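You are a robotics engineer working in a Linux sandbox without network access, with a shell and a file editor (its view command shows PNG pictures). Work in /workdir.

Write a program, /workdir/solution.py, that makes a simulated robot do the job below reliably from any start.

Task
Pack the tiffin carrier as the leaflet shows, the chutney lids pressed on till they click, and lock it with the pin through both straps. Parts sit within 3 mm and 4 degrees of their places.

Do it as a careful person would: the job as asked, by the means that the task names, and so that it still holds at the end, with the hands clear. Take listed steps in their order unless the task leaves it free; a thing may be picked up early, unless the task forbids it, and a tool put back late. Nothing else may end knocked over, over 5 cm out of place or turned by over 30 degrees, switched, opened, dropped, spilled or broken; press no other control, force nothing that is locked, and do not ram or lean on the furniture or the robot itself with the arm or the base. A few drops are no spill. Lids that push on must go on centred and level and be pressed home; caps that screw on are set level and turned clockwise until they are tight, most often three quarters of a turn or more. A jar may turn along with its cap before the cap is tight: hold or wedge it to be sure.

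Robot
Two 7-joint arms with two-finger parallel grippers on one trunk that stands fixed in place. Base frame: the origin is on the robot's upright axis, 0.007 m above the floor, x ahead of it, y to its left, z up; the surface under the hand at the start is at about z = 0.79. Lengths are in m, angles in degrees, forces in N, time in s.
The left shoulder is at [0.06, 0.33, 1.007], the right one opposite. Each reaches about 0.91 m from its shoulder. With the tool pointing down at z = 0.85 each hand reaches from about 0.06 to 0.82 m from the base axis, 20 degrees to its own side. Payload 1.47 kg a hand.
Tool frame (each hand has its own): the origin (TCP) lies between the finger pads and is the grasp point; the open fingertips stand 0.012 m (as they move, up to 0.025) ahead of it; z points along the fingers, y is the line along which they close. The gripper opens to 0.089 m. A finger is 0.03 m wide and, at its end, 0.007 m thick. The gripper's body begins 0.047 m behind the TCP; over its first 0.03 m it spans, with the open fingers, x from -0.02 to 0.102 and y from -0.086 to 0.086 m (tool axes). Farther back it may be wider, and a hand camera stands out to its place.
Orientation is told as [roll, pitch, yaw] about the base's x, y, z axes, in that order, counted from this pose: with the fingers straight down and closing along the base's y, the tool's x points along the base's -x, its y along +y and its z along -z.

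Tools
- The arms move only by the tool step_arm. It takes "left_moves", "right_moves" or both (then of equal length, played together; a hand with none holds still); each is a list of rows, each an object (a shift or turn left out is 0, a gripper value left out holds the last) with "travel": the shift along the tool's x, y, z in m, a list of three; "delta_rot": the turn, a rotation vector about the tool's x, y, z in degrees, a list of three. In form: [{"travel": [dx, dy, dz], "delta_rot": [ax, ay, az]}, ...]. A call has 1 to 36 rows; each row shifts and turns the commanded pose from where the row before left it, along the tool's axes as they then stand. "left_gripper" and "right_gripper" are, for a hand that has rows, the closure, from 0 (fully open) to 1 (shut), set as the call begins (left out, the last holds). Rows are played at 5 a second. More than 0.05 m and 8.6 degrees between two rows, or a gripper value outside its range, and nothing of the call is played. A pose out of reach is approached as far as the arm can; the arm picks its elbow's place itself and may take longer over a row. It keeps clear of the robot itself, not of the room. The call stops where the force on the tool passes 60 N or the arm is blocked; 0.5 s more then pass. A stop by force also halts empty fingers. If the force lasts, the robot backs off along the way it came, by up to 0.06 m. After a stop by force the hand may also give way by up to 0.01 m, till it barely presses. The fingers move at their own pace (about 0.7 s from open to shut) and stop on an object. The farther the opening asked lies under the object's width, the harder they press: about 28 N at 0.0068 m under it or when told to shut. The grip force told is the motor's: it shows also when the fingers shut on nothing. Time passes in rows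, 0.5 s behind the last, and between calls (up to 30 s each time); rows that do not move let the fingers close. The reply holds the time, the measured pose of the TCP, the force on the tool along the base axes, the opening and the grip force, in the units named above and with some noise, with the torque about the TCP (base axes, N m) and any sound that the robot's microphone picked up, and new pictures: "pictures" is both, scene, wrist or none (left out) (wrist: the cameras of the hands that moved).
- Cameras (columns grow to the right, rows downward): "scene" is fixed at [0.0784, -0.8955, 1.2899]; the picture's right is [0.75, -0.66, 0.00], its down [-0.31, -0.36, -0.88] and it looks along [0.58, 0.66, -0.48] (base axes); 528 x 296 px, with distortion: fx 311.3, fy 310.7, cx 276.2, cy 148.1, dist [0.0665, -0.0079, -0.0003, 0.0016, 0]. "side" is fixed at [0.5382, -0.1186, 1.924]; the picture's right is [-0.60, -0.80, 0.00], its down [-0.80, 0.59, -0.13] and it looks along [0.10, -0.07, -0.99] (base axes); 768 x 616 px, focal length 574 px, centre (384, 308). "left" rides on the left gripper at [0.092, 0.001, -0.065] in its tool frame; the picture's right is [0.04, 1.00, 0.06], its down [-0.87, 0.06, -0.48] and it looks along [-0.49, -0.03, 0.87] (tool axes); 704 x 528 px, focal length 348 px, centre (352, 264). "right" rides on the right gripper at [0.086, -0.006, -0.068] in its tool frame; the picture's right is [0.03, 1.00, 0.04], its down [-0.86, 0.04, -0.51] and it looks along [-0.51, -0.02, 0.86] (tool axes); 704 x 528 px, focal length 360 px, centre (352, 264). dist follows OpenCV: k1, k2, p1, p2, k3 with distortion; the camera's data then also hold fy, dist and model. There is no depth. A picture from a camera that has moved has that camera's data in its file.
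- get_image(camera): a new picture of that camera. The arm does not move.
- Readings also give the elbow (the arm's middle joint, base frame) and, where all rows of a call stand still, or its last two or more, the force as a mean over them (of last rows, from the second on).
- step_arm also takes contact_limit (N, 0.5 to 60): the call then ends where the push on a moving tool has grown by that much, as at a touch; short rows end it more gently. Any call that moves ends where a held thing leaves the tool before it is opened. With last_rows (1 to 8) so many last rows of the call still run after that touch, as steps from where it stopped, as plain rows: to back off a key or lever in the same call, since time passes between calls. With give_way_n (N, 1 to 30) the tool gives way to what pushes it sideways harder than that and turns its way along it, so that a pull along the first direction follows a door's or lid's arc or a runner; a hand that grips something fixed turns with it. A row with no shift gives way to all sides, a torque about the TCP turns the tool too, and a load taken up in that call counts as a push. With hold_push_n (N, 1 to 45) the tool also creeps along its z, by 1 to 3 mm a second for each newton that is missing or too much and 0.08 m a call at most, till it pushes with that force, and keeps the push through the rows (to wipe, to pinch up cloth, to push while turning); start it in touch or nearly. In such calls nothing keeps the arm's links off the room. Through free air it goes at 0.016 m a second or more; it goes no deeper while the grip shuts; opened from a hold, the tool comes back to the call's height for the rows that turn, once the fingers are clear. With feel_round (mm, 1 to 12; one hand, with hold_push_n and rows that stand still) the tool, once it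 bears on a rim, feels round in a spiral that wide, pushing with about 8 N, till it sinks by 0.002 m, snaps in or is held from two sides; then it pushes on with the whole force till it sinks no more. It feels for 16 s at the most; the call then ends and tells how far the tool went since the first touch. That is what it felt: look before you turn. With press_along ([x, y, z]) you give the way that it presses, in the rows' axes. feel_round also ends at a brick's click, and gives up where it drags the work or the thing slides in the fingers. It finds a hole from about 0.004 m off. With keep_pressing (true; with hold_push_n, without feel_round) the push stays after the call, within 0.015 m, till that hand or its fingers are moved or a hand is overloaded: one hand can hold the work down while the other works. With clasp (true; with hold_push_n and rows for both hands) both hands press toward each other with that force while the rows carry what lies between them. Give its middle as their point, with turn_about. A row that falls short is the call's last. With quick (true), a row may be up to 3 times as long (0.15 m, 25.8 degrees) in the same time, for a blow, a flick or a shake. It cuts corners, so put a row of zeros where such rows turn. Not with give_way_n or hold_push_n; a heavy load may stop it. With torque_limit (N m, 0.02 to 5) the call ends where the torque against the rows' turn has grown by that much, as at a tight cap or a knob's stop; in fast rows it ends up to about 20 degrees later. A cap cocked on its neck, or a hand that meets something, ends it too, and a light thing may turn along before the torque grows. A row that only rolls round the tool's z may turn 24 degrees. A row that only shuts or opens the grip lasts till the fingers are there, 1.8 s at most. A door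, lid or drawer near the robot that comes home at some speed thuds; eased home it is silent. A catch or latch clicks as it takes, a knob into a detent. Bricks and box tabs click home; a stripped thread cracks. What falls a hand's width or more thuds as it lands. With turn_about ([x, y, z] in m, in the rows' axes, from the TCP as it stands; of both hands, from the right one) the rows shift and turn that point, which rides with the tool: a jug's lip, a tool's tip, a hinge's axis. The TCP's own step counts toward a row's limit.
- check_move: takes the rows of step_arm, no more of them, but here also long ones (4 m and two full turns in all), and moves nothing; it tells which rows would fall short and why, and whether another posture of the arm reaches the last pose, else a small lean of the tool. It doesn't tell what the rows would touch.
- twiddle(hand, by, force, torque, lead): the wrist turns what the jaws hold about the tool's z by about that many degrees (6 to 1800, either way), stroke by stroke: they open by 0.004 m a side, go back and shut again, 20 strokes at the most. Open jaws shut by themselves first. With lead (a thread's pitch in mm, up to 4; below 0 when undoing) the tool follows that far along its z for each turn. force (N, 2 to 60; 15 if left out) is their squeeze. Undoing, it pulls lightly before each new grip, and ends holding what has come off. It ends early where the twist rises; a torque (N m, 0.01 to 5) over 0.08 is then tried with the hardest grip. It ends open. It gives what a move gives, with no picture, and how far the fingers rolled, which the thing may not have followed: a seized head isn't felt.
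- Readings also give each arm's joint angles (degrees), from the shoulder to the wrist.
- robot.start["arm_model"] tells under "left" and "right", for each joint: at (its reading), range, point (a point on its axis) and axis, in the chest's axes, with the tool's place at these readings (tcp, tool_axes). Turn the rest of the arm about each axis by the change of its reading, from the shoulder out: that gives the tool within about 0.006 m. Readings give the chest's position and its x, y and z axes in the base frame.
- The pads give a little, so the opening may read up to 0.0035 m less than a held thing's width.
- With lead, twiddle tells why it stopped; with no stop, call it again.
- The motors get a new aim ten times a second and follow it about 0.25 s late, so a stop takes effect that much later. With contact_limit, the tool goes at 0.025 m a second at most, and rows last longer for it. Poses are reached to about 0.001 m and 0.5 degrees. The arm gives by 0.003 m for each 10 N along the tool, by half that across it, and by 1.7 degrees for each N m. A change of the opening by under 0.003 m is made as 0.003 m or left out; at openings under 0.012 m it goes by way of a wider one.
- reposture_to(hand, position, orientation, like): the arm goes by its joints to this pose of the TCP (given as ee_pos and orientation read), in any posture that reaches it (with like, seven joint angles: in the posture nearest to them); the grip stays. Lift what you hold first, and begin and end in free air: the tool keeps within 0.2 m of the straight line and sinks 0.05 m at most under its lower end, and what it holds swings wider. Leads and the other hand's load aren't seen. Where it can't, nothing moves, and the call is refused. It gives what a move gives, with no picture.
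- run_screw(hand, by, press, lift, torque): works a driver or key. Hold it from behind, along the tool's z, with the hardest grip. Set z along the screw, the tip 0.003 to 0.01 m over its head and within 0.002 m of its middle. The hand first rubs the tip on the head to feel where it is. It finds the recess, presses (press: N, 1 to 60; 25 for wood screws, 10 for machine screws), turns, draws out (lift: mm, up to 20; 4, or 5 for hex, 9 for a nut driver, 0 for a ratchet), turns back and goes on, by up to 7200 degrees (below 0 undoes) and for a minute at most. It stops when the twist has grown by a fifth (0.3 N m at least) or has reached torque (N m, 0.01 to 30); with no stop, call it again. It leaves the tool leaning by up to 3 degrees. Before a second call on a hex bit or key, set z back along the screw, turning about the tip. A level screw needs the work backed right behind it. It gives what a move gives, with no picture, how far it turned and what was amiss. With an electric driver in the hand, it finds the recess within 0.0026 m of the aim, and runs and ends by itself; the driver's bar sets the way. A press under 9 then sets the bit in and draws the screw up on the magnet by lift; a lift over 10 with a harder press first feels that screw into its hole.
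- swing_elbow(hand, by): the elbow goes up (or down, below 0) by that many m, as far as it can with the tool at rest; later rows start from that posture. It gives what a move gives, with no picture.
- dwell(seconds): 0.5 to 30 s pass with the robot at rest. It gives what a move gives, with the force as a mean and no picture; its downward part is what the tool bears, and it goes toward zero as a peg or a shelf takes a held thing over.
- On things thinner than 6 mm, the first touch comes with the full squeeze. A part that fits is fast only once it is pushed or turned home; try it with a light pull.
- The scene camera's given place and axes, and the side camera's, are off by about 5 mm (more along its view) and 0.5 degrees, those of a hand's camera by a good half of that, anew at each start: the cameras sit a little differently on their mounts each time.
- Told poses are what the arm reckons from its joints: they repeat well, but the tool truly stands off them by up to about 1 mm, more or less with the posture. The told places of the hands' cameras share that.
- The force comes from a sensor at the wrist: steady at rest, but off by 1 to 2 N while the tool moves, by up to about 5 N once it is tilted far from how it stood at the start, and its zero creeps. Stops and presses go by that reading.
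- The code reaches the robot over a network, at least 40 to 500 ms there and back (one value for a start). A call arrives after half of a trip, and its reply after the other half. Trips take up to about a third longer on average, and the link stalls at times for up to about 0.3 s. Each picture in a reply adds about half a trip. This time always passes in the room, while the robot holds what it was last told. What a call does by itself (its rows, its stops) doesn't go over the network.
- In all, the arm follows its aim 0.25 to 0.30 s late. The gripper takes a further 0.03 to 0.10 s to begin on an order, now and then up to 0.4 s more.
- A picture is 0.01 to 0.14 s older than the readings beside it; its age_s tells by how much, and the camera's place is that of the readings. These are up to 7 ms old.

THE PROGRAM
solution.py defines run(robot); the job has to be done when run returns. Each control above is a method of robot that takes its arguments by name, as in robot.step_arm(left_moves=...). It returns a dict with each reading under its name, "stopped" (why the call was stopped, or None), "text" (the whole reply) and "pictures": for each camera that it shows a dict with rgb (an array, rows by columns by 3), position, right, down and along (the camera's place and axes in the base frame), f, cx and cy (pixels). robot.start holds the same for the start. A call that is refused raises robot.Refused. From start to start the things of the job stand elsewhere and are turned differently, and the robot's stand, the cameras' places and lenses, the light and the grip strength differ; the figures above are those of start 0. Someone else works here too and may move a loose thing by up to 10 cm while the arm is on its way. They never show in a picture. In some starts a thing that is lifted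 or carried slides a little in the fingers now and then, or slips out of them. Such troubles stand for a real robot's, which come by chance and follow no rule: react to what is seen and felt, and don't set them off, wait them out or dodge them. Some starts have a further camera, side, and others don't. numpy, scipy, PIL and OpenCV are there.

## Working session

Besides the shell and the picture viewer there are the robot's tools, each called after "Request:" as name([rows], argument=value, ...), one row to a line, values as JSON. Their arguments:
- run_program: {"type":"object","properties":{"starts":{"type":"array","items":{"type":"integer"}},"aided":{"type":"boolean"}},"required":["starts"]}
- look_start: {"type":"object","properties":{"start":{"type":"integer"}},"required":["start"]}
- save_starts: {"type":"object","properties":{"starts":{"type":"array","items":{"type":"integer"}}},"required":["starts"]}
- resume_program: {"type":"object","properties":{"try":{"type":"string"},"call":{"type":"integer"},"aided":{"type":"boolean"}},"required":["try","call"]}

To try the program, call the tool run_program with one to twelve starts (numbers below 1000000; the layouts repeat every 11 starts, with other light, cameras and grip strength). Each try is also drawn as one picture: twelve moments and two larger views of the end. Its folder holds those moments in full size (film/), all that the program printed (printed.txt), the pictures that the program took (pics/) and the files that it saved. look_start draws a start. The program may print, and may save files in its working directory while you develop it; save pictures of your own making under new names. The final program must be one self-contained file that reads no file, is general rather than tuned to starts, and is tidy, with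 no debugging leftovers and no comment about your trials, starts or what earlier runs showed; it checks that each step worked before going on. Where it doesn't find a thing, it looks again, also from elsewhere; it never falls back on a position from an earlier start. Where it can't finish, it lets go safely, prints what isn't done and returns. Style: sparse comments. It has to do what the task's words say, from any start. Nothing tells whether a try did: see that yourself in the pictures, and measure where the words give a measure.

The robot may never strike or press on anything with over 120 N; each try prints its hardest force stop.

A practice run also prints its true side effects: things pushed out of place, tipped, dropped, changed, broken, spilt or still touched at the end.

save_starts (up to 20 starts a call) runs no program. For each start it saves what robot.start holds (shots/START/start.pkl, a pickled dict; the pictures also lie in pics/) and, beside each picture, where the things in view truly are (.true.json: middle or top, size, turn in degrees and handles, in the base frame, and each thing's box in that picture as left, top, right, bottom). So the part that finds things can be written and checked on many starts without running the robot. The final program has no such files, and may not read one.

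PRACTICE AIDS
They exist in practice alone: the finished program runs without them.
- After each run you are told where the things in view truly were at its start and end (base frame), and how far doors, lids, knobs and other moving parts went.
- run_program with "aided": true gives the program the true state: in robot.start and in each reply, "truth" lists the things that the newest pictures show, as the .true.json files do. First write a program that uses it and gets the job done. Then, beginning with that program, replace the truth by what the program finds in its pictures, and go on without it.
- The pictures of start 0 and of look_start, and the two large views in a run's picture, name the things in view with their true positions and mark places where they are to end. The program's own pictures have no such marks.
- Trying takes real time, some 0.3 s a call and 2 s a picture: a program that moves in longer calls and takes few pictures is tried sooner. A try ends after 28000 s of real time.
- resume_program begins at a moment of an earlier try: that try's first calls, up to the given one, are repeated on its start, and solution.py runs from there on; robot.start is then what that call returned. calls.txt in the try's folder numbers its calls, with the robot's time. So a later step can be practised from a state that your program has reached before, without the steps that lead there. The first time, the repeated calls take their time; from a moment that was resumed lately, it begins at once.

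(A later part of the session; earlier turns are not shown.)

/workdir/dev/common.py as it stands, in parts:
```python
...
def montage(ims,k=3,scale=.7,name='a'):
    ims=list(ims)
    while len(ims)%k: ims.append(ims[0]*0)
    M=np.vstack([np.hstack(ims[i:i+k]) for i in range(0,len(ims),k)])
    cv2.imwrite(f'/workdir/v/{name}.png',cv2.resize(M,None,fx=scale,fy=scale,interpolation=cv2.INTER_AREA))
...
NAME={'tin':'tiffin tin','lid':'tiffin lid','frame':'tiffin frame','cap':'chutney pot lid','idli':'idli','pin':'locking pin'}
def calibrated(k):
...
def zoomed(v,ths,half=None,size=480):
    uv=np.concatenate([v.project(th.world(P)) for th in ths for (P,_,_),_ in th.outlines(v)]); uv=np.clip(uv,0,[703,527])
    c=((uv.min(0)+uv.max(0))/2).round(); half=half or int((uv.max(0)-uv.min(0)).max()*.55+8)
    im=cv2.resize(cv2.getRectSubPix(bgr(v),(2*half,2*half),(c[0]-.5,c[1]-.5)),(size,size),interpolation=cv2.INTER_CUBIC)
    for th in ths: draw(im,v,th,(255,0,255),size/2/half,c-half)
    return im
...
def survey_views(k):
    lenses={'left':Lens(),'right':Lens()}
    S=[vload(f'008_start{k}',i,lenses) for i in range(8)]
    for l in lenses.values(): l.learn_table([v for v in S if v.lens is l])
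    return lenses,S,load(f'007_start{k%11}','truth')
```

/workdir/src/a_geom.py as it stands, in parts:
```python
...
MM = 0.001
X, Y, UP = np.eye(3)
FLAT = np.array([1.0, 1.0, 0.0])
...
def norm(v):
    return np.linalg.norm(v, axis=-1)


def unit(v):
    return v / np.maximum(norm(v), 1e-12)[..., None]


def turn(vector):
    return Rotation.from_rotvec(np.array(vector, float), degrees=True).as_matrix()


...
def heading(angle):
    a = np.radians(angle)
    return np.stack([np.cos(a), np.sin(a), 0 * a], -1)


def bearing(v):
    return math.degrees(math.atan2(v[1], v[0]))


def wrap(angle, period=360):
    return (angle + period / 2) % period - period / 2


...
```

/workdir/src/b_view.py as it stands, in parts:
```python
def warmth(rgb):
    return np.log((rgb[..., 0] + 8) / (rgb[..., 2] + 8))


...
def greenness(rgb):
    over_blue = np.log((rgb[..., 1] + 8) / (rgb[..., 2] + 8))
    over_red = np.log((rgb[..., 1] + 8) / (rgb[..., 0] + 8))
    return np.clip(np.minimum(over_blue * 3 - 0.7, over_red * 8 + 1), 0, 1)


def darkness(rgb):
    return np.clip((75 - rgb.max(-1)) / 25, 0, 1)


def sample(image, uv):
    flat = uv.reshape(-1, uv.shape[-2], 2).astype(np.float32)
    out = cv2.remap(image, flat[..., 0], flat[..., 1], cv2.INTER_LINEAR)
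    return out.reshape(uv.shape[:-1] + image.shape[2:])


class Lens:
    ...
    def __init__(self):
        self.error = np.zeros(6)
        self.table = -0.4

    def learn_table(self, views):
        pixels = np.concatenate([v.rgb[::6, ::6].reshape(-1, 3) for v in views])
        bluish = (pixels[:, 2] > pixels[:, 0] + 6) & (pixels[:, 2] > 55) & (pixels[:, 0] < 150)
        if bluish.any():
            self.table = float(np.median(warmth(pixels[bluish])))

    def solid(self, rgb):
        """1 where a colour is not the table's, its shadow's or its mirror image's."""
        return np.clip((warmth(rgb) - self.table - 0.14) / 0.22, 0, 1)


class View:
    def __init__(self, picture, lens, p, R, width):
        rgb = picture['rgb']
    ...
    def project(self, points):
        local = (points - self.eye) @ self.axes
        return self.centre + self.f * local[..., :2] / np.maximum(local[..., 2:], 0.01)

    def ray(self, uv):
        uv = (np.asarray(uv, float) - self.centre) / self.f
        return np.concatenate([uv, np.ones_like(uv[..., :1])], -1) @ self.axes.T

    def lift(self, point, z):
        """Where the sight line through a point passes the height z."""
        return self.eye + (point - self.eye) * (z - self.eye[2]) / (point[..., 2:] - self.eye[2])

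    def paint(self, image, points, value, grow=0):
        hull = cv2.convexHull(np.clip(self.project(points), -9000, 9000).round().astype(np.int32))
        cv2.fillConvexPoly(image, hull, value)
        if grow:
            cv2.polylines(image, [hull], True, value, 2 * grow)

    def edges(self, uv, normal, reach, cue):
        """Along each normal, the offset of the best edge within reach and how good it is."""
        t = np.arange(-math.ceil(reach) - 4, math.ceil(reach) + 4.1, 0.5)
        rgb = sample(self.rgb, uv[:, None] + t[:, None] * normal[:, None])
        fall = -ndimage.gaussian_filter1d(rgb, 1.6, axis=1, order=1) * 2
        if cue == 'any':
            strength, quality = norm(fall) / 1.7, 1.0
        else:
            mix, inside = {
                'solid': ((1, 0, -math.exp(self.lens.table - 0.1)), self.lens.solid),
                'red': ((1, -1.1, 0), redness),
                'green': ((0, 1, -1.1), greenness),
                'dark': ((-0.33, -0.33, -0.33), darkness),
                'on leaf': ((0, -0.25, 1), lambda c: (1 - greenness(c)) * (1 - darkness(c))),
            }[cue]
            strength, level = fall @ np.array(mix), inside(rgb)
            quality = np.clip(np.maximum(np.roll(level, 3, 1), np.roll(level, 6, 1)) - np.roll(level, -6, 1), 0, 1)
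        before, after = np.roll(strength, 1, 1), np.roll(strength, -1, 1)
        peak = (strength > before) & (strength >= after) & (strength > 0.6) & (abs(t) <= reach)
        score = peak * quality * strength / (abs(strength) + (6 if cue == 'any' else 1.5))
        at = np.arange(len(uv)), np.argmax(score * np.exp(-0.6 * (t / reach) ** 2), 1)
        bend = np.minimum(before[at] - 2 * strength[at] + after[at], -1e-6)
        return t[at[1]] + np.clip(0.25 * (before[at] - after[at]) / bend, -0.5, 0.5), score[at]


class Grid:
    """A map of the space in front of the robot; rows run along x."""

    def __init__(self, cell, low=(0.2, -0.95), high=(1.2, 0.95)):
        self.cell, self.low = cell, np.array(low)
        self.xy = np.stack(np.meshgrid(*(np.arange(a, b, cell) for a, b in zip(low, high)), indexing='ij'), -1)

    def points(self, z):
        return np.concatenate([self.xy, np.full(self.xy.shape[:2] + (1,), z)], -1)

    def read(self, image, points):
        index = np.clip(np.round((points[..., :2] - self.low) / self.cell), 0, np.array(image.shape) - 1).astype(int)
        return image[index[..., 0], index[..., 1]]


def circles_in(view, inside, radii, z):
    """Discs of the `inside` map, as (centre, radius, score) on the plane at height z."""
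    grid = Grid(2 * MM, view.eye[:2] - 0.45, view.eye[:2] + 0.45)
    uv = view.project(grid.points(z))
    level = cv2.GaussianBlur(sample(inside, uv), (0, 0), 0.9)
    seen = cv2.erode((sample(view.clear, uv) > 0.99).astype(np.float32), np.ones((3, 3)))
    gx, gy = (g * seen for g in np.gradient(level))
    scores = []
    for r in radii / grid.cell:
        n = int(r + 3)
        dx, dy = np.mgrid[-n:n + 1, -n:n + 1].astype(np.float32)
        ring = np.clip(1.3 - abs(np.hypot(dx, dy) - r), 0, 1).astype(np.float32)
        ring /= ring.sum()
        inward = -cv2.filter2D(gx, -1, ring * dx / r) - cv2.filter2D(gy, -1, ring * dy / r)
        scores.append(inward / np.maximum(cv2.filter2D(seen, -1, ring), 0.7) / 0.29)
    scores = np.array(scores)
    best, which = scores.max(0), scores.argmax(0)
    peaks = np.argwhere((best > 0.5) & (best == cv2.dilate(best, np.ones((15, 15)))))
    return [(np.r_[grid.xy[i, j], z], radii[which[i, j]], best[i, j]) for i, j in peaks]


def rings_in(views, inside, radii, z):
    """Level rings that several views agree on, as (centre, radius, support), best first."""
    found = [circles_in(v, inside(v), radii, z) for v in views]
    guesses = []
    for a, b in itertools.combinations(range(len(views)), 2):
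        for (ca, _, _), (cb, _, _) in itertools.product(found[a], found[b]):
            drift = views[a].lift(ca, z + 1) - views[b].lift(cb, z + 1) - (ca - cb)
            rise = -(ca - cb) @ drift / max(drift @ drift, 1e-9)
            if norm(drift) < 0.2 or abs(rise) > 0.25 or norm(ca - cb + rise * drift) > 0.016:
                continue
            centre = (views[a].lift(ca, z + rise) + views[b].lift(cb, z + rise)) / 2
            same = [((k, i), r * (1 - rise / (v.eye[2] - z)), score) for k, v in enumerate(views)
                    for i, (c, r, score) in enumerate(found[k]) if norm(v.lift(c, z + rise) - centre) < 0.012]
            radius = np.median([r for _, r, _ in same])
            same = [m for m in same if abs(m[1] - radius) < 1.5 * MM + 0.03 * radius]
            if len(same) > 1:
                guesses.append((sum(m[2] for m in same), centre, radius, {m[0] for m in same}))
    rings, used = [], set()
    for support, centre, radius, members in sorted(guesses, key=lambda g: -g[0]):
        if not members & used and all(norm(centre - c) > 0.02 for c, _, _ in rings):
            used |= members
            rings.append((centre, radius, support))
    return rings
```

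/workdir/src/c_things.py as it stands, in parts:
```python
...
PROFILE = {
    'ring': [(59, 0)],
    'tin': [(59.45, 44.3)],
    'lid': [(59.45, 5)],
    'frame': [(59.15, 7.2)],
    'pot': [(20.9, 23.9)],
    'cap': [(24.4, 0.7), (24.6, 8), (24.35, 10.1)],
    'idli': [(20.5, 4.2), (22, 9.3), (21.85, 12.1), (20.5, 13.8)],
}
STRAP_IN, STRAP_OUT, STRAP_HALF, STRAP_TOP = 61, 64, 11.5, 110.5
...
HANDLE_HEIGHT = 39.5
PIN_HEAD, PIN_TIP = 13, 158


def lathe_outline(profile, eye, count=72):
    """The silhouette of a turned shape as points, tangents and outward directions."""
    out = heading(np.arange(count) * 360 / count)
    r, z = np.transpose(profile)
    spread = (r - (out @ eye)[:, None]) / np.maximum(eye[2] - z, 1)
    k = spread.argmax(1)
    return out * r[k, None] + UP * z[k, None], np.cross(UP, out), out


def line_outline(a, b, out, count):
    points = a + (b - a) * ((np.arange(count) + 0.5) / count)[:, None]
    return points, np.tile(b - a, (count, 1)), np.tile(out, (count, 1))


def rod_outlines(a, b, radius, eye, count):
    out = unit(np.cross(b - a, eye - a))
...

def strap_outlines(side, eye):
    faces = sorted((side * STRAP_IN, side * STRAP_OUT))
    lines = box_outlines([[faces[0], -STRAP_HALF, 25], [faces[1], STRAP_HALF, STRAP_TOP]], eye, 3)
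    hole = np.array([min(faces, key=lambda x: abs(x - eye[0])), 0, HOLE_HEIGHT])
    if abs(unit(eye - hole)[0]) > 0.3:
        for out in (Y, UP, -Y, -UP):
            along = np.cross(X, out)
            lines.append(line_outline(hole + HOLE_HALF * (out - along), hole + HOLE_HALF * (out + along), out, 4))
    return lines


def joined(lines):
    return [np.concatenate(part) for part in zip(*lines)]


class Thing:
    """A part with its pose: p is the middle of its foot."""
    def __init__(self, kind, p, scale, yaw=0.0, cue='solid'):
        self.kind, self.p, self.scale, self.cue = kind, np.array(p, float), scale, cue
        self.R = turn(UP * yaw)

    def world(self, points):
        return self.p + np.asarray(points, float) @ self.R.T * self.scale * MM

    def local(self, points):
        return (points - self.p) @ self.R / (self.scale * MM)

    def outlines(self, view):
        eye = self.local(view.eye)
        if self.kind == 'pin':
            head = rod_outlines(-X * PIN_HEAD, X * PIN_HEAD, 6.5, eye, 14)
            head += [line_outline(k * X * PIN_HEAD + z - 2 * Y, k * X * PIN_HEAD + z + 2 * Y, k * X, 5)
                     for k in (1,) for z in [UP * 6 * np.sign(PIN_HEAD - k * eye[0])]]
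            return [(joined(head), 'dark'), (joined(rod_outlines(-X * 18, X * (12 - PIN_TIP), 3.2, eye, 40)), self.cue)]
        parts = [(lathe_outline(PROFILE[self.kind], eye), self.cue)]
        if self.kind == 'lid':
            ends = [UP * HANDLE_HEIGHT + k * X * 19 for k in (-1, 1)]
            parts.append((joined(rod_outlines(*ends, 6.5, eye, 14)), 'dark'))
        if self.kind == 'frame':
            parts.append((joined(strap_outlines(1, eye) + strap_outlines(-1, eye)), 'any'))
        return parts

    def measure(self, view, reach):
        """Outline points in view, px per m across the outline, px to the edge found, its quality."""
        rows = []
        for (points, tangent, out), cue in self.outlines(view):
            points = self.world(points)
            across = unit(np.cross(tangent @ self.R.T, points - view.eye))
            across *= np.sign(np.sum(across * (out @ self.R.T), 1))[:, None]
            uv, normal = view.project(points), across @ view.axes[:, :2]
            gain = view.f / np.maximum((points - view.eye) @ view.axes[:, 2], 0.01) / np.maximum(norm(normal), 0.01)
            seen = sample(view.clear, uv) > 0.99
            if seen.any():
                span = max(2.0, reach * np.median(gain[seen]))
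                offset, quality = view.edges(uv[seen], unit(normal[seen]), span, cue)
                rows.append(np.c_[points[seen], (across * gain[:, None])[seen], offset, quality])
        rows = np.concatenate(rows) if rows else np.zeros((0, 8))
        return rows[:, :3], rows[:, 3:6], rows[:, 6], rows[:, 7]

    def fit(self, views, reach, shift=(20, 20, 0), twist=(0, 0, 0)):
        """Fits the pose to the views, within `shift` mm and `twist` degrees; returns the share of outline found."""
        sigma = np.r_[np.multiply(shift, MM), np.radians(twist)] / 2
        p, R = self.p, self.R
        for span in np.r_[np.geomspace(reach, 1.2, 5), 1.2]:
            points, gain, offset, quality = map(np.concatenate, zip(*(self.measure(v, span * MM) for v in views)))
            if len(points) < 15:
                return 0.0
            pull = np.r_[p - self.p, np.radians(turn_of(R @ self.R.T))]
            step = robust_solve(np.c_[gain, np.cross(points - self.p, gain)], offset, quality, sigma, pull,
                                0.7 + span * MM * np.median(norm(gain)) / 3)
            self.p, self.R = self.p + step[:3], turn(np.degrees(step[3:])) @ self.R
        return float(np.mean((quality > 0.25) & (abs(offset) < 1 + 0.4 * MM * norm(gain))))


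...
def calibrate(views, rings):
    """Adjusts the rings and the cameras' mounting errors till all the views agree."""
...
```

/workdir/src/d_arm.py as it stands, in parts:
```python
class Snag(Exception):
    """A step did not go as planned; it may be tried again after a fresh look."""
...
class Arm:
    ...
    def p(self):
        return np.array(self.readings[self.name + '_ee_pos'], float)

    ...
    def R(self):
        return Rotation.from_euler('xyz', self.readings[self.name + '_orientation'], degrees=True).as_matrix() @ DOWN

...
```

View /workdir/v/a.png

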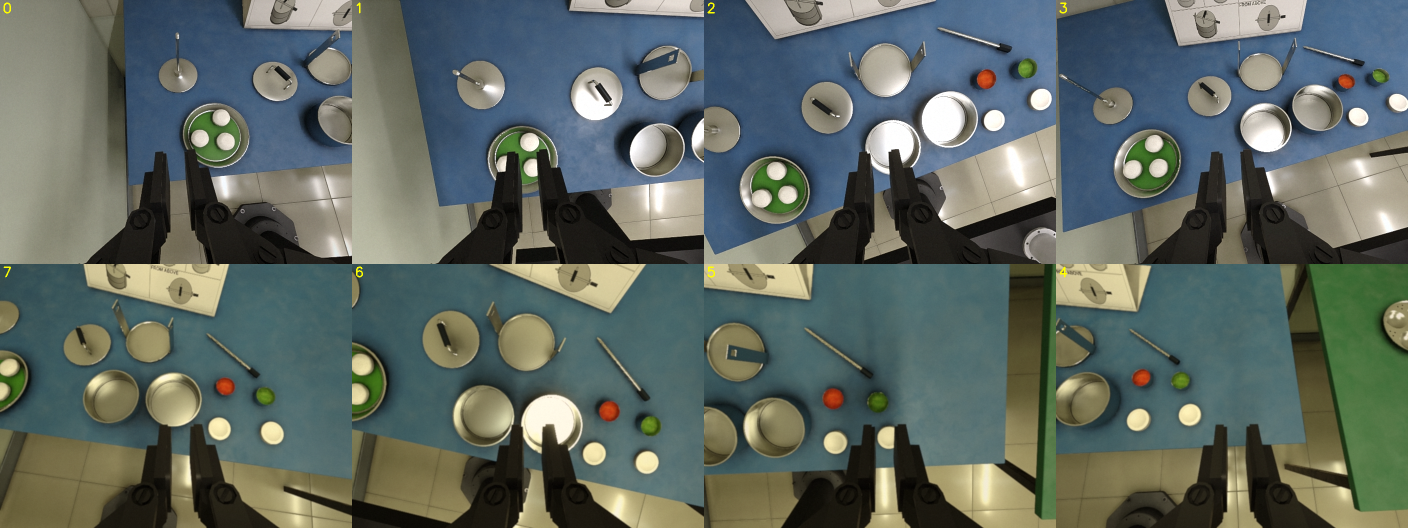

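```bash
cd /workdir && python - <<'E'
s=open('src/b_view.py').read()
a=s.index("    def edges(self"); b=s.index("class Grid")
s=s[:a]+'''    def cue(self, name):
        """The colour mix that falls across such an edge, and the test for its inner side."""
        return {
            'solid': ((1, 0, -math.exp(self.lens.table - 0.1)), self.lens.solid),
            'red': ((1, -1.1, 0), redness),
            'green': ((0, 1, -1.1), greenness),
            'dark': ((-0.33, -0.33, -0.33), self.lens.dark),
            'on leaf': ((0, -0.25, 1), lambda rgb: (1 - greenness(rgb)) * (1 - self.lens.dark(rgb))),
        }[name]

    def differ(self, inner, outer, cue):
        a, b = sample(self.rgb, inner), sample(self.rgb, outer)
        if cue == 'any':
            return np.clip((norm(a - b) - 4) / 25, 0, 1)
        inside = self.cue(cue)[1]
        return inside(a) - inside(b)

    def edges(self, uv, normal, reach, cue):
        """Along each normal, the offset of the best edge within reach and how good it is."""
        t = np.arange(-math.ceil(reach) - 4, math.ceil(reach) + 4.1, 0.5)
        rgb = sample(self.rgb, uv[:, None] + t[:, None] * normal[:, None])
        fall = -ndimage.gaussian_filter1d(rgb, 1.6, axis=1, order=1) * 2
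        if cue == 'any':
            strength, quality = norm(fall) / 1.7, 1.0
        else:
            mix, inside = self.cue(cue)
            strength, level = fall @ np.array(mix), inside(rgb)
            quality = np.clip(np.maximum(np.roll(level, 3, 1), np.roll(level, 6, 1)) - np.roll(level, -7, 1), 0, 1)
        before, after = np.roll(strength, 1, 1), np.roll(strength, -1, 1)
        peak = (strength > before) & (strength >= after) & (strength > 0.6) & (abs(t) <= reach)
        score = peak * quality * strength / (abs(strength) + (6 if cue == 'any' else 1.5))
        at = np.arange(len(uv)), np.argmax(score * np.exp(-0.6 * (t / reach) ** 2), 1)
        bend = np.minimum(before[at] - 2 * strength[at] + after[at], -1e-6)
        return t[at[1]] + np.clip(0.25 * (before[at] - after[at]) / bend, -0.5, 0.5), score[at]


'''+s[b:]
a=s.index("def darkness"); b=s.index("def sample")
s=s[:a]+s[b:]
s=s.replace("        self.table = -0.4\n","        self.table, self.light = -0.4, 105.0\n")
s=s.replace("            self.table = float(np.median(warmth(pixels[bluish])))\n","            self.table, self.light = float(np.median(warmth(pixels[bluish]))), float(np.median(pixels[bluish, 2]))\n")
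s=s.replace('''/ 0.22, 0, 1)
''','''/ 0.22, 0, 1)

    def dark(self, rgb):
        return np.clip((0.68 - np.maximum(rgb[..., 1], rgb[..., 2]) / self.light) / 0.25, 0, 1)
''')
a=s.index("def circles_in"); b=s.index("def rings_in")
s=s[:a]+'''def disc_peaks(views, cue, radii, z, grid, least):
    """Level discs at height z in the views taken together, as (centre, radius, score), best first."""
    maps = np.zeros((3,) + grid.xy.shape[:2], np.float32)
    for view in views:
        uv = view.project(grid.points(z))
        level = cv2.GaussianBlur(sample(view.cue(cue)[1](view.rgb), uv), (0, 0), 0.9)
        seen = cv2.erode((sample(view.clear, uv) > 0.99).astype(np.float32), np.ones((3, 3)))
        maps += np.array([*np.gradient(level), np.ones_like(seen)]) * seen
    scores = []
    for r in np.array(radii) / grid.cell:
        dx, dy = np.mgrid[-int(r + 3):int(r + 4), -int(r + 3):int(r + 4)]
        ring = np.clip(1.3 - abs(np.hypot(dx, dy) - r), 0, 1)
        gx, gy, seen = (cv2.filter2D(m, -1, ring * k / ring.sum()) for m, k in zip(maps, (dx / r, dy / r, 1)))
        scores.append(-(gx + gy) / np.maximum(seen, 0.7) / 0.29)
    best, which = np.max(scores, 0), np.argmax(scores, 0)
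    peaks = np.argwhere((best > least) & (best == cv2.dilate(best, np.ones((15, 15)))))
    return sorted(((np.r_[grid.xy[i, j], z], radii[which[i, j]], best[i, j]) for i, j in peaks), key=lambda d: -d[2])


'''+s[b:]
s=s.replace("def rings_in(views, inside, radii, z):","def rings_in(views, radii, z):")
s=s.replace("found = [circles_in(v, inside(v), radii, z) for v in views]","found = [disc_peaks([v], 'solid', radii, z, Grid(2.5 * MM), 0.5) for v in views]").replace("> 0.016:","> 0.02:")
open('src/b_view.py','w').write(s)

s=open('src/c_things.py').read()
a=s.index("    def measure(self"); b=s.index("    def fit(self")
s=s[:a]+'''    def traced(self, view):
        """Each outline as points, their normals in the picture, the px per m across them, and its cue."""
        for (points, tangent, out), cue in self.outlines(view):
            points = self.world(points)
            across = unit(np.cross(tangent @ self.R.T, points - view.eye))
            across *= np.sign(np.sum(across * (out @ self.R.T), 1))[:, None]
            normal = across @ view.axes[:, :2]
            gain = view.f / np.maximum((points - view.eye) @ view.axes[:, 2], 0.01) / np.maximum(norm(normal), 0.01)
            yield points, unit(normal), across * gain[:, None], cue

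    def contrast(self, views, shifts=np.zeros((1, 3)), which=slice(None)):
        """How well the outlines match the views with the thing shifted by each of these."""
        total, count = 0.0, 0.0
        for view in views:
            for points, normal, gain, cue in list(self.traced(view))[which]:
                uv, gap = view.project(points + shifts[:, None]), normal * np.maximum(1.8, 1.3 * MM * norm(gain))[:, None]
                seen = sample(view.clear, uv) > 0.99
                total, count = total + np.sum(seen * view.differ(uv - gap, uv + gap, cue), 1), count + seen.sum(1)
        return total / np.maximum(count, 35)

    def seek(self, views, span):
        """Jumps to the best match within `span` mm, sideways."""
        shifts = Grid(1.5 * MM, [-span * MM] * 2, [span * MM] * 2).points(0).reshape(-1, 3)
        self.p = self.p + shifts[np.argmax(self.contrast(views, shifts) - 3 * norm(shifts))]

    def spin(self, views, yaws):
        """Takes the turn at which its handle, straps or shaft match best; returns the match."""
        scores = []
        for yaw in yaws:
            self.R = turn(UP * yaw)
            scores.append(self.contrast(views, which=slice(-1, None))[0])
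        self.R = turn(UP * yaws[np.argmax(scores)])
        return max(scores)

    def measure(self, view, reach):
        """Outline points in view, px per m across the outline, px to the edge found, its quality."""
        rows = [np.zeros((0, 8))]
        for points, normal, gain, cue in self.traced(view):
            uv = view.project(points)
            seen = sample(view.clear, uv) > 0.99
            if seen.any():
                span = max(2.0, reach * np.median(norm(gain[seen])))
                rows.append(np.c_[(points[seen], gain[seen]) + view.edges(uv[seen], normal[seen], span, cue)])
        rows = np.concatenate(rows)
        return rows[:, :3], rows[:, 3:6], rows[:, 6], rows[:, 7]

'''+s[b:]
s=s.replace("""    'idli': [(20.5""","""    'dish': [(77.5, 19)],
    'idli': [(20.5""")
s=s.replace('''PIN_HEAD, PIN_TIP = 13, 158
''','''PIN_HEAD, PIN_TIP = 13, 158
LEAF = 3.4
# The room that they take: rings (inner radius, outer radius, top) and boxes (from x, to x, half width, top).
RINGS = {
    'tin': [(56, 59, 44.5), (51, 59, 7.5)],
    'lid': [(-59, 59, 6), (-35, 35, 10)],
    'frame': [(-59, 59, 7.2)],
    'pot': [(-21.5, 21.5, 24)],
    'cap': [(-25, 25, 10.7)],
    'dish': [(61, 78, 6), (65, 78, 10.5), (69, 78, 15), (73, 78, 19.3)],
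    'idli': [(-22, 22, 15), (-17, 17, 19.7)],
}
BOXES = {
    'lid': [(-35, 35, 7, 46)],
    'frame': [(STRAP_IN, STRAP_OUT, STRAP_HALF, STRAP_TOP), (-STRAP_OUT, -STRAP_IN, STRAP_HALF, STRAP_TOP)],
    'pin': [(-PIN_TIP, 0, 3.5, 3.5), (-PIN_HEAD, PIN_HEAD, 7, 7)],
}
''')
s=s.replace('''        self.R = turn(UP * yaw)

    def world''','''        self.R = turn(UP * yaw)
        self.filled = 0.0

    @property
    def yaw(self):
        return bearing(self.R[:, 0])

    def world''')
s=s.replace('''    def outlines(self, view):''','''    def hull(self):
        """Points all round the thing, in its own axes, in m."""
        points = [heading(np.arange(0, 360, 15)) * r + UP * z for _, r, top in RINGS.get(self.kind, []) for z in (0, top)]
        for a, b, half, top in BOXES.get(self.kind, []):
            low = -top if self.kind == 'pin' else 0
            points.append(list(itertools.product(np.linspace(a, b, 2 + (b - a) // 20), (-half, half), (low, top / 2, top))))
        return np.concatenate(points) * self.scale * MM

    def distance(self, points):
        """From points to the thing, taken as solid all the way down."""
        x, y, z = np.moveaxis(self.local(points), -1, 0)
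        r = np.hypot(x, y)
        pieces = [(np.maximum(a - r, r - b), z - top) for a, b, top in RINGS.get(self.kind, [])]
        pieces += [(outside(np.maximum(a - x, x - b), abs(y) - half), z - top) for a, b, half, top in BOXES.get(self.kind, [])]
        return np.min([outside(*piece) for piece in pieces], 0) * self.scale * MM

    def outlines(self, view):''')
s=s.replace('''def joined(lines):''','''def outside(a, b):
    return np.hypot(np.maximum(a, 0), np.maximum(b, 0)) + np.minimum(np.maximum(a, b), 0)


def joined(lines):''')
s=s.replace("def strap_outlines(side, eye):","def strap_outlines(side, low, eye):").replace("-STRAP_HALF, 25]","-STRAP_HALF, low]")
s=s.replace("""            parts.append((joined(strap_outlines(1, eye) + strap_outlines(-1, eye)), 'any'))
""","""            straps = [line for side in (-1, 1) for line in strap_outlines(side, max(25, self.filled + 2), eye)]
            parts = parts * (not self.filled) + [(joined(straps), 'any')]
""")
open('src/c_things.py','w').write(s)
E
cat > src/e_scene.py <<'E'


def carrier_rings(views):
    """The rims of the tins, lid and frame, known by having one size and lying on two levels."""
    rings = [Thing('ring', centre, radius / (59 * MM)) for centre, radius, _ in
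             rings_in(views, np.arange(42, 104, 2.0) * MM, 0.78)]
    rings = max(([b for b in rings if abs(b.scale / a.scale - 1) < 0.05 and abs(b.p[2] - a.p[2]) < 0.075]
                 for a in rings), key=len, default=[])
    if len(rings) < 2:
        raise Snag('the tins are not to be seen')
    calibrate(views, rings)
    return rings


class Scene:
    """The table, the parts on it and whatever else stands in the way."""

    def __init__(self):
        self.z, self.scale, self.things = None, None, []
        self.grid = Grid(0.01)

    def gauge(self, rings):
        """Takes the table's height and the parts' size from the rims."""
        def explained(rim):
            drops = [(rim.p[2] - r.p[2]) / (rim.scale * MM) for r in rings]
            high = [(r, PROFILE['tin'][0][1]) for r, d in zip(rings, drops) if abs(d) < 6]
            low = [(r, 6.1) for r, d in zip(rings, drops) if abs(d - 38.2) < 7]
            return [m for m in high + low if abs(m[0].scale / rim.scale - 1) < 0.025] if low else []

        rims = max(map(explained, rings), key=len)
        if not rims:
            raise Snag('the tins are not to be seen')
        self.scale = np.mean([r.scale for r, _ in rims]) * 59 / 59.38
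        self.z = np.mean([r.p[2] - h * self.scale * MM for r, h in rims])

    def all(self, kind):
        return [t for t in self.things if t.kind == kind]

    def spot(self, views, kind, cue='solid', height=0.0):
        """Things of a round kind that stand `height` above the table, best first."""
        radius, top = max(PROFILE[kind])
        mm = self.scale * MM
        found = []
        for centre, _, _ in disc_peaks(views, cue, [radius * mm], self.z + (height + top) * mm, Grid(2 * MM), 0.3)[:8]:
            thing = Thing(kind, centre - UP * top * mm, self.scale, cue=cue)
            if kind in ('lid', 'frame') and thing.spin(views, np.arange(-180, 0, 2.0)) < 0.45:
                continue
            share = thing.fit(views, 4, twist=(0, 0, 10 * (kind in BOXES)))
            if share > 0.5:
                found.append((share + thing.contrast(views)[0], thing))
        return [thing for _, thing in sorted(found, key=lambda f: -f[0])]

    def spot_pin(self, views):
        grid, z = Grid(2 * MM), self.z + 6 * self.scale * MM
        dark, seen = 0.0, 0.0
        for view in views:
            uv = view.project(grid.points(z))
            dark, seen = dark + sample(view.lens.dark(view.rgb) * view.clear, uv), seen + sample(view.clear, uv)
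        dark /= np.maximum(seen, 1)
        blob = cv2.GaussianBlur(dark, (0, 0), 3 * self.scale) - cv2.GaussianBlur(dark, (0, 0), 9 * self.scale)
        blob *= self.grid.read(self.inland, grid.xy) > 0.01
        found = []
        for i, j in sorted(np.argwhere((blob > 0.15) & (blob == cv2.dilate(blob, np.ones((15, 15))))),
                           key=lambda at: -blob[tuple(at)])[:4]:
            pin = Thing('pin', np.r_[grid.xy[i, j], z], self.scale)
            near = sorted(views, key=lambda v: norm(v.eye - pin.p) - sample(v.clear, v.project(pin.p[None]))[0])[:3]
            pin.spin(near, np.arange(0, 360, 1.5))
            pin.seek(near, 5)
            pin.R = pin.R @ turn(-Y)
            pin.fit(near, 4, twist=(0, 0, 10))
            found.append((min(pin.contrast(near, which=slice(k, k + 1))[0] for k in (0, 1)), pin))
        return [pin for match, pin in sorted(found, key=lambda f: -f[0]) if match > 0.25]

    def map_table(self, views):
        """How far each cell lies from the table's edge."""
        bare, seen = 0.0, 0.0
        for view in views:
            uv = view.project(self.grid.points(self.z))
            lit = view.rgb[..., 2] > 0.4 * view.lens.light
            bare += sample((1 - view.lens.solid(view.rgb)) * lit * view.clear, uv)
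            seen += sample(view.clear, uv)
        labels, _ = ndimage.label(ndimage.binary_opening(bare > 0.7 * np.maximum(seen, 1), iterations=2))
        cells = np.argwhere(labels == 1 + np.argmax(np.bincount(labels.ravel(), minlength=2)[1:]))
        top = np.zeros(labels.shape, np.uint8)
        cv2.fillConvexPoly(top, cv2.convexHull(cells[:, ::-1].astype(np.int32)), 1)
        self.inland = ndimage.distance_transform_edt(top) * self.grid.cell

    def map_obstacles(self, views):
        """The distance, from any point, to things on the table that are not parts of the job."""
        heights = np.arange(0, 0.42, self.grid.cell)
        strange, bare = np.zeros((2, len(heights)) + self.inland.shape)
        for view in views:
            pixels = np.moveaxis(np.mgrid[:view.rgb.shape[0], :view.rgb.shape[1]][::-1], 0, -1)
            judged = view.clear * (self.grid.read(self.inland, view.lift(view.eye + view.ray(pixels), self.z)) > 0.021)
            odd = ((view.lens.solid(view.rgb) > 0.6) | (warmth(view.rgb) < 1.6 * view.lens.table - 0.3)).astype(np.uint8)
            for thing in self.things:
                view.paint(odd, thing.hull() @ thing.R.T + thing.p, 0, 7)
            odd = cv2.dilate(cv2.medianBlur(odd * (judged > 0), 3), np.ones((11, 11)))
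            verdict = np.dstack([odd, judged * (1 - odd)]).astype(np.float32)
            for k, h in enumerate(heights[heights < 0.29]):
                votes = sample(verdict, view.project(self.grid.points(self.z + h)))
                strange[k] += votes[..., 0]
                bare[k] += votes[..., 1]
        taken = (strange > 0.9) & (strange > 3.5 * bare)
        taken[1:] &= strange[1:] > 1.9
        for k in range(1, np.sum(heights < 0.29)):
            taken[k] |= taken[k - 1] & (bare[k] < 0.5)
        taken = np.maximum.accumulate(taken[::-1])[::-1]
        taken[0, -1, -1] = True
        self.room = (ndimage.distance_transform_edt(~taken) - 1.2) * self.grid.cell

    def clearance(self, points, ignore=()):
        """From points to the nearest thing, the table left out."""
        index = np.concatenate([points[..., 2:] - self.z, points[..., :2] - self.grid.low], -1) / self.grid.cell
        gap = ndimage.map_coordinates(self.room, np.moveaxis(index, -1, 0), order=1, mode='nearest')
        for thing in self.things:
            if thing not in ignore:
                near = norm(points - thing.p) < norm(thing.hull()).max() + 0.05
                gap[near] = np.minimum(gap[near], thing.distance(points[near]))
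        return gap

    def take_stock(self, views, known=()):
        """Finds all loose parts anew; `known` things are kept as they are."""
        self.things = list(known)
        self.map_table(views)
        for found, count in ((self.spot(views, 'tin'), 2), (self.spot(views, 'lid'), 1),
                             (self.spot(views, 'frame'), 0 if known else 1), (self.spot(views, 'dish'), 1),
                             (self.spot(views, 'pot', 'red'), 1), (self.spot(views, 'pot', 'green'), 1),
                             (self.spot(views, 'cap'), 2), (self.spot(views, 'idli'), 3), (self.spot_pin(views), 1)):
            rims = [(t.p, max(PROFILE[t.kind])[0] * t.scale * MM) for t in self.things]
            self.things += [t for t in found if all(norm((t.p - p) * FLAT) > r for p, r in rims)
                            and self.grid.read(self.inland, t.p) > 0][:count]
        self.things += self.spot(views, 'idli', 'on leaf', LEAF)[:3]
        self.map_obstacles(views)
E
cat > dev/t_scene.py <<'E'
exec(open('/workdir/dev/common.py').read())
NAME.update(red='tomato chutney pot',green='mint chutney pot',dish='steel idli dish')
def scene_map(sc):
    H=(sc.room<-.005).sum(0); im=cv2.applyColorMap(np.clip(H*8,0,255).astype(np.uint8),cv2.COLORMAP_JET); im[H==0]=np.where(sc.inland[H==0,None]>0,200,120)
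    im=cv2.resize(im,None,fx=2.5,fy=2.5,interpolation=cv2.INTER_NEAREST)
    for t in sc.things:
        P=((t.hull()@t.R.T+t.p)[:,:2]-sc.grid.low+.005)*250; cv2.polylines(im,[cv2.convexHull(P[:,::-1].astype(np.int32))],True,(0,0,0))
    return im[::-1,::-1].copy()
if __name__=='__main__':
  ims=[]
  for k in map(int,sys.argv[1:]):
    lenses,S,T=survey_views(k); t0=time.time()
    fr=T['tiffin frame'][0]; z0=fr['foot_top_z'][0]; s=fr['size'][0]/.128
    rings=carrier_rings(S); sc=Scene(); sc.gauge(rings); t1=time.time(); sc.take_stock(S)
    line=''
    for t in sc.things:
        n=NAME[t.cue if t.kind=='pot' else t.kind]; p=t.world([-72.5,0,0]) if t.kind=='pin' else t.p
        d=min((norm(np.array(u['centre'][:2])-p[:2]) for u in T.get(n,[])),default=0)
        line+=' %s %.0f'%(t.kind,d*1e3)+('/%.0f'%wrap(t.yaw-T[n][0]['yaw']-90*(t.kind=='lid'),180 if t.kind=='lid' else 360) if t.kind in BOXES else '')
    print(k,'t %.0f+%.0f'%(t1-t0,time.time()-t1),len(rings),'dz %.1f ds %.3f'%((sc.z-z0)*1e3,sc.scale-s),len(sc.things),line)
    ims.append(scene_map(sc)); pickle.dump((vars(sc)|{'things':[vars(t) for t in sc.things],'grid':None}),open(f'/workdir/dev/scene{k%11}.pkl','wb'))
  montage(ims,3,1)
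E
python dev/t_scene.py 11 12 13 14 15 16 17 18 19 20 21
```

```text
11 t 9+7 4 dz -0.3 ds 0.000 12  tin 2 tin 1 lid 1/0 frame 1/-0 pot 1 pot 1 cap 1 cap 1 pin 1/-1 idli 1 idli 1 idli 2
12 t 10+6 4 dz -1.4 ds 0.008 12  tin 3 tin 2 lid 2/0 frame 2/-0 pot 2 pot 3 cap 2 cap 2 pin 4/-0 idli 2 idli 2 idli 2
13 t 10+7 4 dz -1.3 ds -0.001 13  tin 1 tin 1 lid 1/-0 frame 1/-0 pot 1 pot 1 cap 1 cap 1 idli 137 pin 1/0 idli 1 idli 1 idli 1
14 t 10+6 4 dz 0.9 ds -0.001 12  tin 2 tin 2 lid 2/-0 frame 1/-0 pot 2 pot 1 cap 1 cap 1 pin 2/-0 idli 1 idli 1 idli 1
15 t 9+8 4 dz -0.3 ds 0.002 12  tin 4 tin 3 lid 5/0 frame 4/-0 pot 4 pot 3 cap 3 cap 4 pin 4/0 idli 4 idli 5 idli 5
16 t 9+5 4 dz 2.2 ds 0.007 13  tin 1 tin 2 lid 2/-0 frame 2/0 pot 2 pot 2 cap 2 cap 1 idli 246 pin 3/-0 idli 1 idli 2 idli 2
17 t 9+5 4 dz -0.7 ds 0.008 12  tin 1 tin 1 lid 1/0 frame 1/0 pot 1 pot 3 cap 1 cap 3 pin 3/0 idli 1 idli 1 idli 2
18 t 9+5 4 dz -2.5 ds -0.002 12  tin 2 tin 1 lid 1/-0 frame 1/-0 pot 2 pot 1 cap 1 cap 2 pin 1/-0 idli 2 idli 2 idli 2
19 t 9+6 4 dz 0.2 ds 0.007 12  tin 1 tin 2 lid 2/-0 frame 2/0 pot 2 pot 2 cap 1 cap 2 pin 4/-0 idli 1 idli 2 idli 2
20 t 10+6 4 dz -1.6 ds 0.005 12  tin 2 tin 1 lid 2/-0 frame 2/-0 pot 2 pot 2 cap 2 cap 2 pin 3/-0 idli 2 idli 1 idli 2
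21 t 9+5 4 dz -1.4 ds 0.000 12  tin 2 tin 2 lid 2/-0 frame 1/-1 pot 1 pot 1 cap 2 cap 1 pin 1/-0 idli 2 idli 1 idli 2
```

View /workdir/v/a.png

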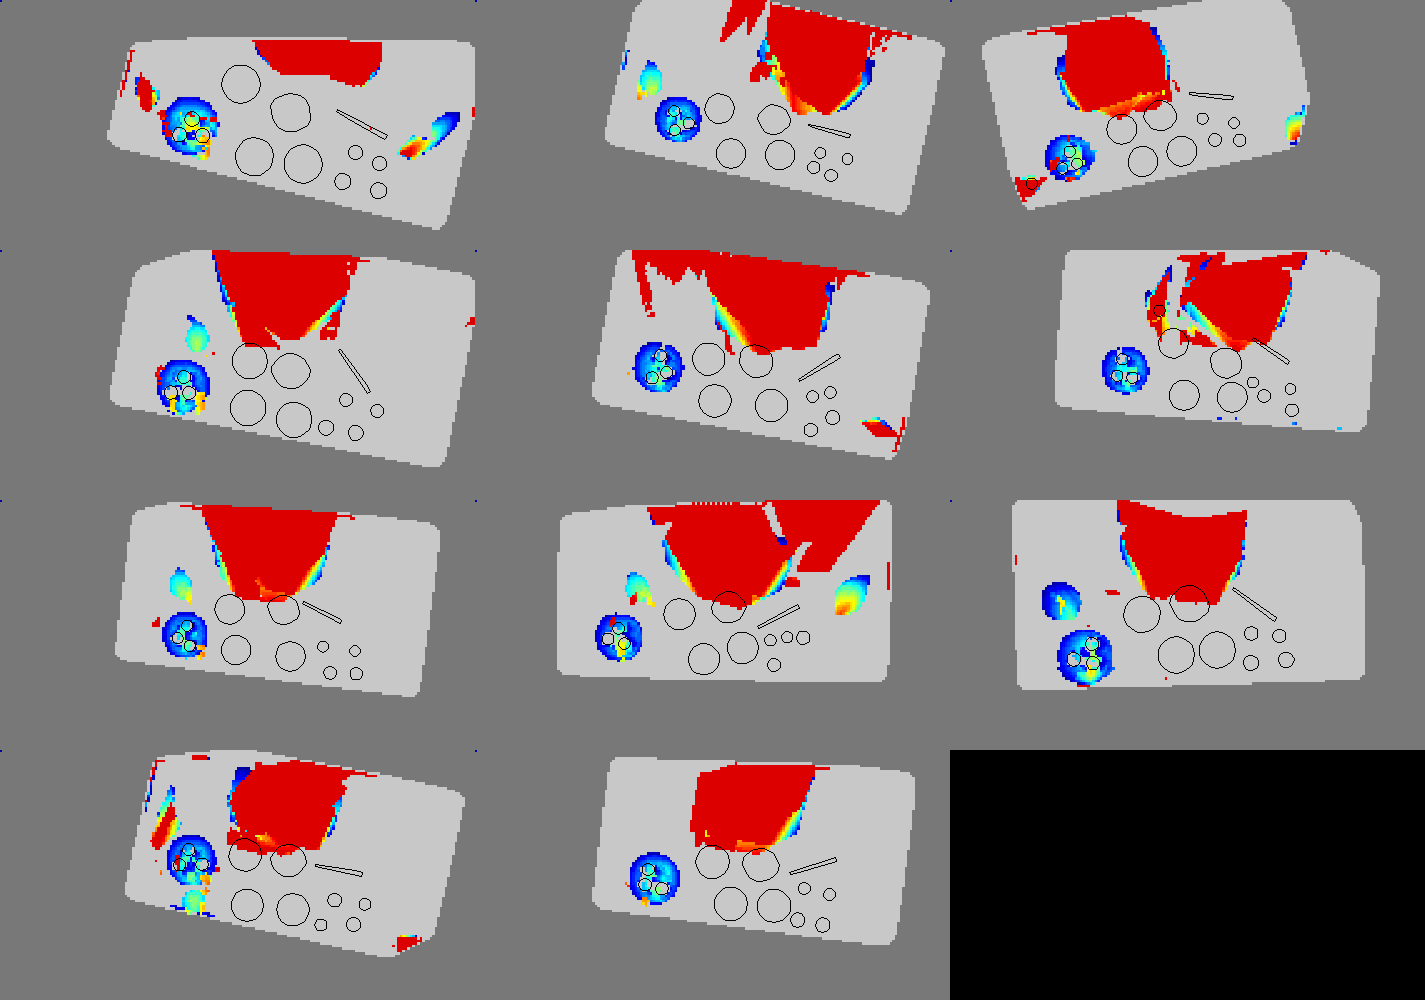

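```bash
cd /workdir && cat > dev/t_dish.py <<'E'
exec(open('/workdir/dev/common.py').read())
ims=[]
for k in (0,2,3,5,6,9,10):
    lenses,S,C,H,T,z0,s=calibrated(k); V=S+C+H
    c={0:[0.69, 0.183],2:[0.564, 0.47],3:[0.649, 0.211],5:[0.711, 0.241],6:[0.652, 0.2],9:[0.75, 0.176],10:[0.677, 0.226]}[k]
    err={h:l.error.copy() for h,l in lenses.items()}
    tr=[(n,t) for n in ('tin','lid','frame') for t in T[NAME[n]]]
    rings=[Thing('ring',np.r_[t['centre'][:2],z0+s*MM*PROFILE[n][0][1]],s) for n,t in tr]
    d=[Thing('ring',np.r_[c,z0+.02*s],s*81/59),Thing('ring',np.r_[c,z0+.003*s],s*63/59,cue='green')]
    calibrate(V,rings+d)
    print(k,*['%s h %.1f r %.1f'%(((r.p[:2]-c)*1e3).round(1),(r.p[2]-z0)/s*1e3,r.scale/s*59) for r in d],[round(norm(np.array(t['centre'][:2])-c)/s*1e3) for t in T['idli']],[round((t['foot_top_z'][0]-z0)/s*1e3,1) for t in T['idli']])
    if k in(3,6):
        ims.append(zoomed([v for v in H if 'idli' in v.name][0],d,size=350))
        ok=[v for v in V if sample(v.clear,v.project(d[0].p[None])).min()>.9]
        ims.append(zoomed(min(ok,key=lambda v:unit(v.eye-d[0].p)[2]),d,size=350))
montage(ims,4,1)
E
python dev/t_dish.py
```

```text
0 [-0.3  0.2] h 18.1 r 81.5 [-0.1  0.5] h 3.1 r 64.3 [23, 44, 47] [np.float64(4.4), np.float64(4.4), np.float64(4.4)]
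2 [-0.7  0.5] h 17.8 r 81.7 [-0.6  0.8] h 3.2 r 64.2 [26, 48, 39] [np.float64(3.2), np.float64(3.2), np.float64(3.2)]
3 [0.2 0. ] h 17.5 r 81.7 [0.2 0.5] h 2.1 r 64.0 [31, 47, 28] [np.float64(3.4), np.float64(3.4), np.float64(3.4)]
5 [-0.2 -0.1] h 17.4 r 82.0 [-0.   0.2] h 2.2 r 64.3 [47, 40, 38] [np.float64(2.4), np.float64(2.4), np.float64(2.4)]
6 [0.6 1. ] h 18.1 r 81.7 [0.7 1.2] h 2.8 r 64.0 [41, 35, 43] [np.float64(3.6), np.float64(3.6), np.float64(3.6)]
9 [ 0.1 -0.3] h 17.9 r 81.7 [0.3 0.4] h 3.1 r 64.1 [43, 48, 39] [np.float64(4.0), np.float64(4.0), np.float64(4.0)]
10 [0.4 1.2] h 17.8 r 81.6 [0.7 1.7] h 3.0 r 64.1 [42, 39, 40] [np.float64(5.0), np.float64(5.0), np.float64(5.0)]
```

View /workdir/v/a.png

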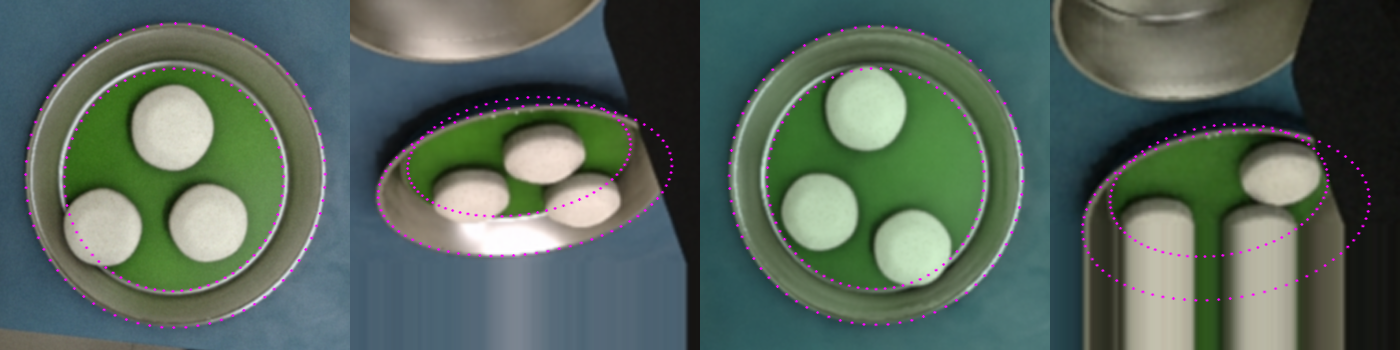

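```bash
cd /workdir && python - <<'E'
s=open('src/c_things.py').read()
s=s.replace("'dish': [(77.5, 19)]","'dish': [(81.7, 17.8)]").replace("'dish': [(61, 78, 6), (65, 78, 10.5), (69, 78, 15), (73, 78, 19.3)]","'dish': [(66.5, 82, 7), (69.5, 82, 11), (72.5, 82, 19.3)]").replace("LEAF = 3.4","LEAF = 3.7")
s=s.replace('''        self.filled = 0.0
''','''        self.filled = 0.0
        self.hull = hull_of(kind) * scale * MM
''')
a=s.index("    def hull(self):"); b=s.index("    def distance(")
s=s[:a]+'''    def outline_points(self):
        return self.hull @ self.R.T + self.p

'''+s[b:]
s=s.replace('''def outside(a, b):''','''def hull_of(kind):
    """Points all round a part, in its own axes."""
    points = [heading(np.arange(0, 360, 15)) * r + UP * z for _, r, top in RINGS.get(kind, []) for z in (0, top)]
    for a, b, half, top in BOXES.get(kind, []):
        low = -top if kind == 'pin' else 0
        points.append(list(itertools.product(np.linspace(a, b, 2 + (b - a) // 15), (-half, half), (low, top / 2, top))))
    return np.concatenate(points + [np.zeros((1, 3))])


def outside(a, b):''')
open('src/c_things.py','w').write(s)

s=open('src/e_scene.py').read()
a=s.index("    def map_obstacles"); b=s.index("    def clearance")
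s=s[:a]+'''    def map_obstacles(self, views):
        """The distance, from any point, to things on the table that are not parts of the job."""
        cells = np.array([self.grid.points(self.z + h) for h in np.arange(0, 0.275, self.grid.cell)])
        odd, plain, places = [], [], [view.project(cells) for view in views]
        for view in views:
            pixels = np.moveaxis(np.mgrid[:view.rgb.shape[0], :view.rgb.shape[1]][::-1], 0, -1)
            judged = view.clear * (self.grid.read(self.inland, view.lift(view.eye + view.ray(pixels), self.z)) > 0.021)
            mask = ((view.lens.solid(view.rgb) > 0.6) | (warmth(view.rgb) < 1.6 * view.lens.table - 0.3)) * judged
            for thing in self.things:
                view.paint(mask, thing.outline_points(), 0, 7)
            odd.append(cv2.dilate(cv2.medianBlur(mask, 3), np.ones((9, 9))))
            plain.append(judged * (1 - odd[-1]))
        strange, bare = (sum(map(sample, masks, places)) for masks in (odd, plain))
        possible = strange + 0.5 > 3.5 * bare
        standing = np.minimum.accumulate(possible) & (strange[0] > 0.9)
        # Polished walls mirror the table, so of some things only the top is seen.
        for mask, uv in zip(odd, places):
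            for u, v in np.unique(uv[standing] // 4, axis=0).astype(int) * 4:
                cv2.circle(mask, (u, v), 14, 0, -1)
        taken = standing | (possible & (sum(map(sample, odd, places)) > 1.9))
        for k in range(1, len(taken)):
            taken[k] |= taken[k - 1] & (bare[k] < 0.5)
        taken = np.pad(np.maximum.accumulate(taken[::-1])[::-1], ((0, 12), (0, 0), (0, 0)))
        taken[0, -1, -1] = True
        self.room = (ndimage.distance_transform_edt(~taken) - 1.0) * self.grid.cell

'''+s[b:]
s=s.replace("norm(thing.hull()).max()","norm(thing.hull).max()")
a=s.index("    def take_stock")
s=s[:a]+'''    def take_stock(self, views, wanted, known):
        """Finds the loose parts anew, so many of each kind and cue; `known` things are kept as they are."""
        self.things = list(known)
        self.map_table(views)
        for (kind, cue), count in wanted.items():
            if count:
                found = self.spot_pin(views) if kind == 'pin' else self.spot(views, kind, cue)
                rims = [(t.p, max(PROFILE[t.kind])[0] * t.scale * MM) for t in self.things if t.kind != 'pin']
                found = [t for t in found if all(norm((t.p - p) * FLAT) > r for p, r in rims)]
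                if kind == 'idli':
                    found = self.spot(views, kind, 'on leaf', LEAF) + found
                self.things += [t for t in found if self.grid.read(self.inland, t.p) > 0][:count]
        self.map_obstacles(views)
'''
open('src/e_scene.py','w').write(s)
s=open('dev/t_scene.py').read()
s=s.replace("sc.take_stock(S)","sc.take_stock(S,{('frame','solid'):1,('tin','solid'):2,('lid','solid'):1,('dish','solid'):1,('pot','red'):1,('pot','green'):1,('cap','solid'):2,('pin','solid'):1,('idli','solid'):3},[])").replace("t.hull()","t.hull")
open('dev/t_scene.py','w').write(s)
E
python dev/t_scene.py 11 12 13 14 15 16 17 18 19 20 21 | cut -c1-60
```

```text
11 t 10+8 4 dz -0.3 ds 0.000 13  frame 1/-0 tin 2 tin 1 lid 
12 t 10+6 4 dz -1.4 ds 0.008 13  frame 2/-0 tin 3 tin 2 lid 
13 t 9+6 4 dz -1.3 ds -0.001 13  frame 1/-0 tin 1 tin 1 lid 
14 t 8+6 4 dz 0.9 ds -0.001 13  frame 1/-0 tin 2 tin 2 lid 2
15 t 8+9 4 dz -0.3 ds 0.002 13  frame 4/-0 tin 4 tin 3 lid 5
16 t 9+6 4 dz 2.2 ds 0.007 13  frame 2/0 tin 1 tin 2 lid 2/-
17 t 9+6 4 dz -0.7 ds 0.008 13  frame 1/0 tin 1 tin 1 lid 1/
18 t 9+5 4 dz -2.5 ds -0.002 13  frame 1/-0 tin 2 tin 1 lid 
19 t 9+6 4 dz 0.2 ds 0.007 13  frame 2/0 tin 1 tin 2 lid 2/-
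20 t 9+6 4 dz -1.6 ds 0.005 13  frame 2/-0 tin 2 tin 1 lid 2
21 t 8+5 4 dz -1.4 ds 0.000 13  frame 1/-1 tin 2 tin 2 lid 2
```

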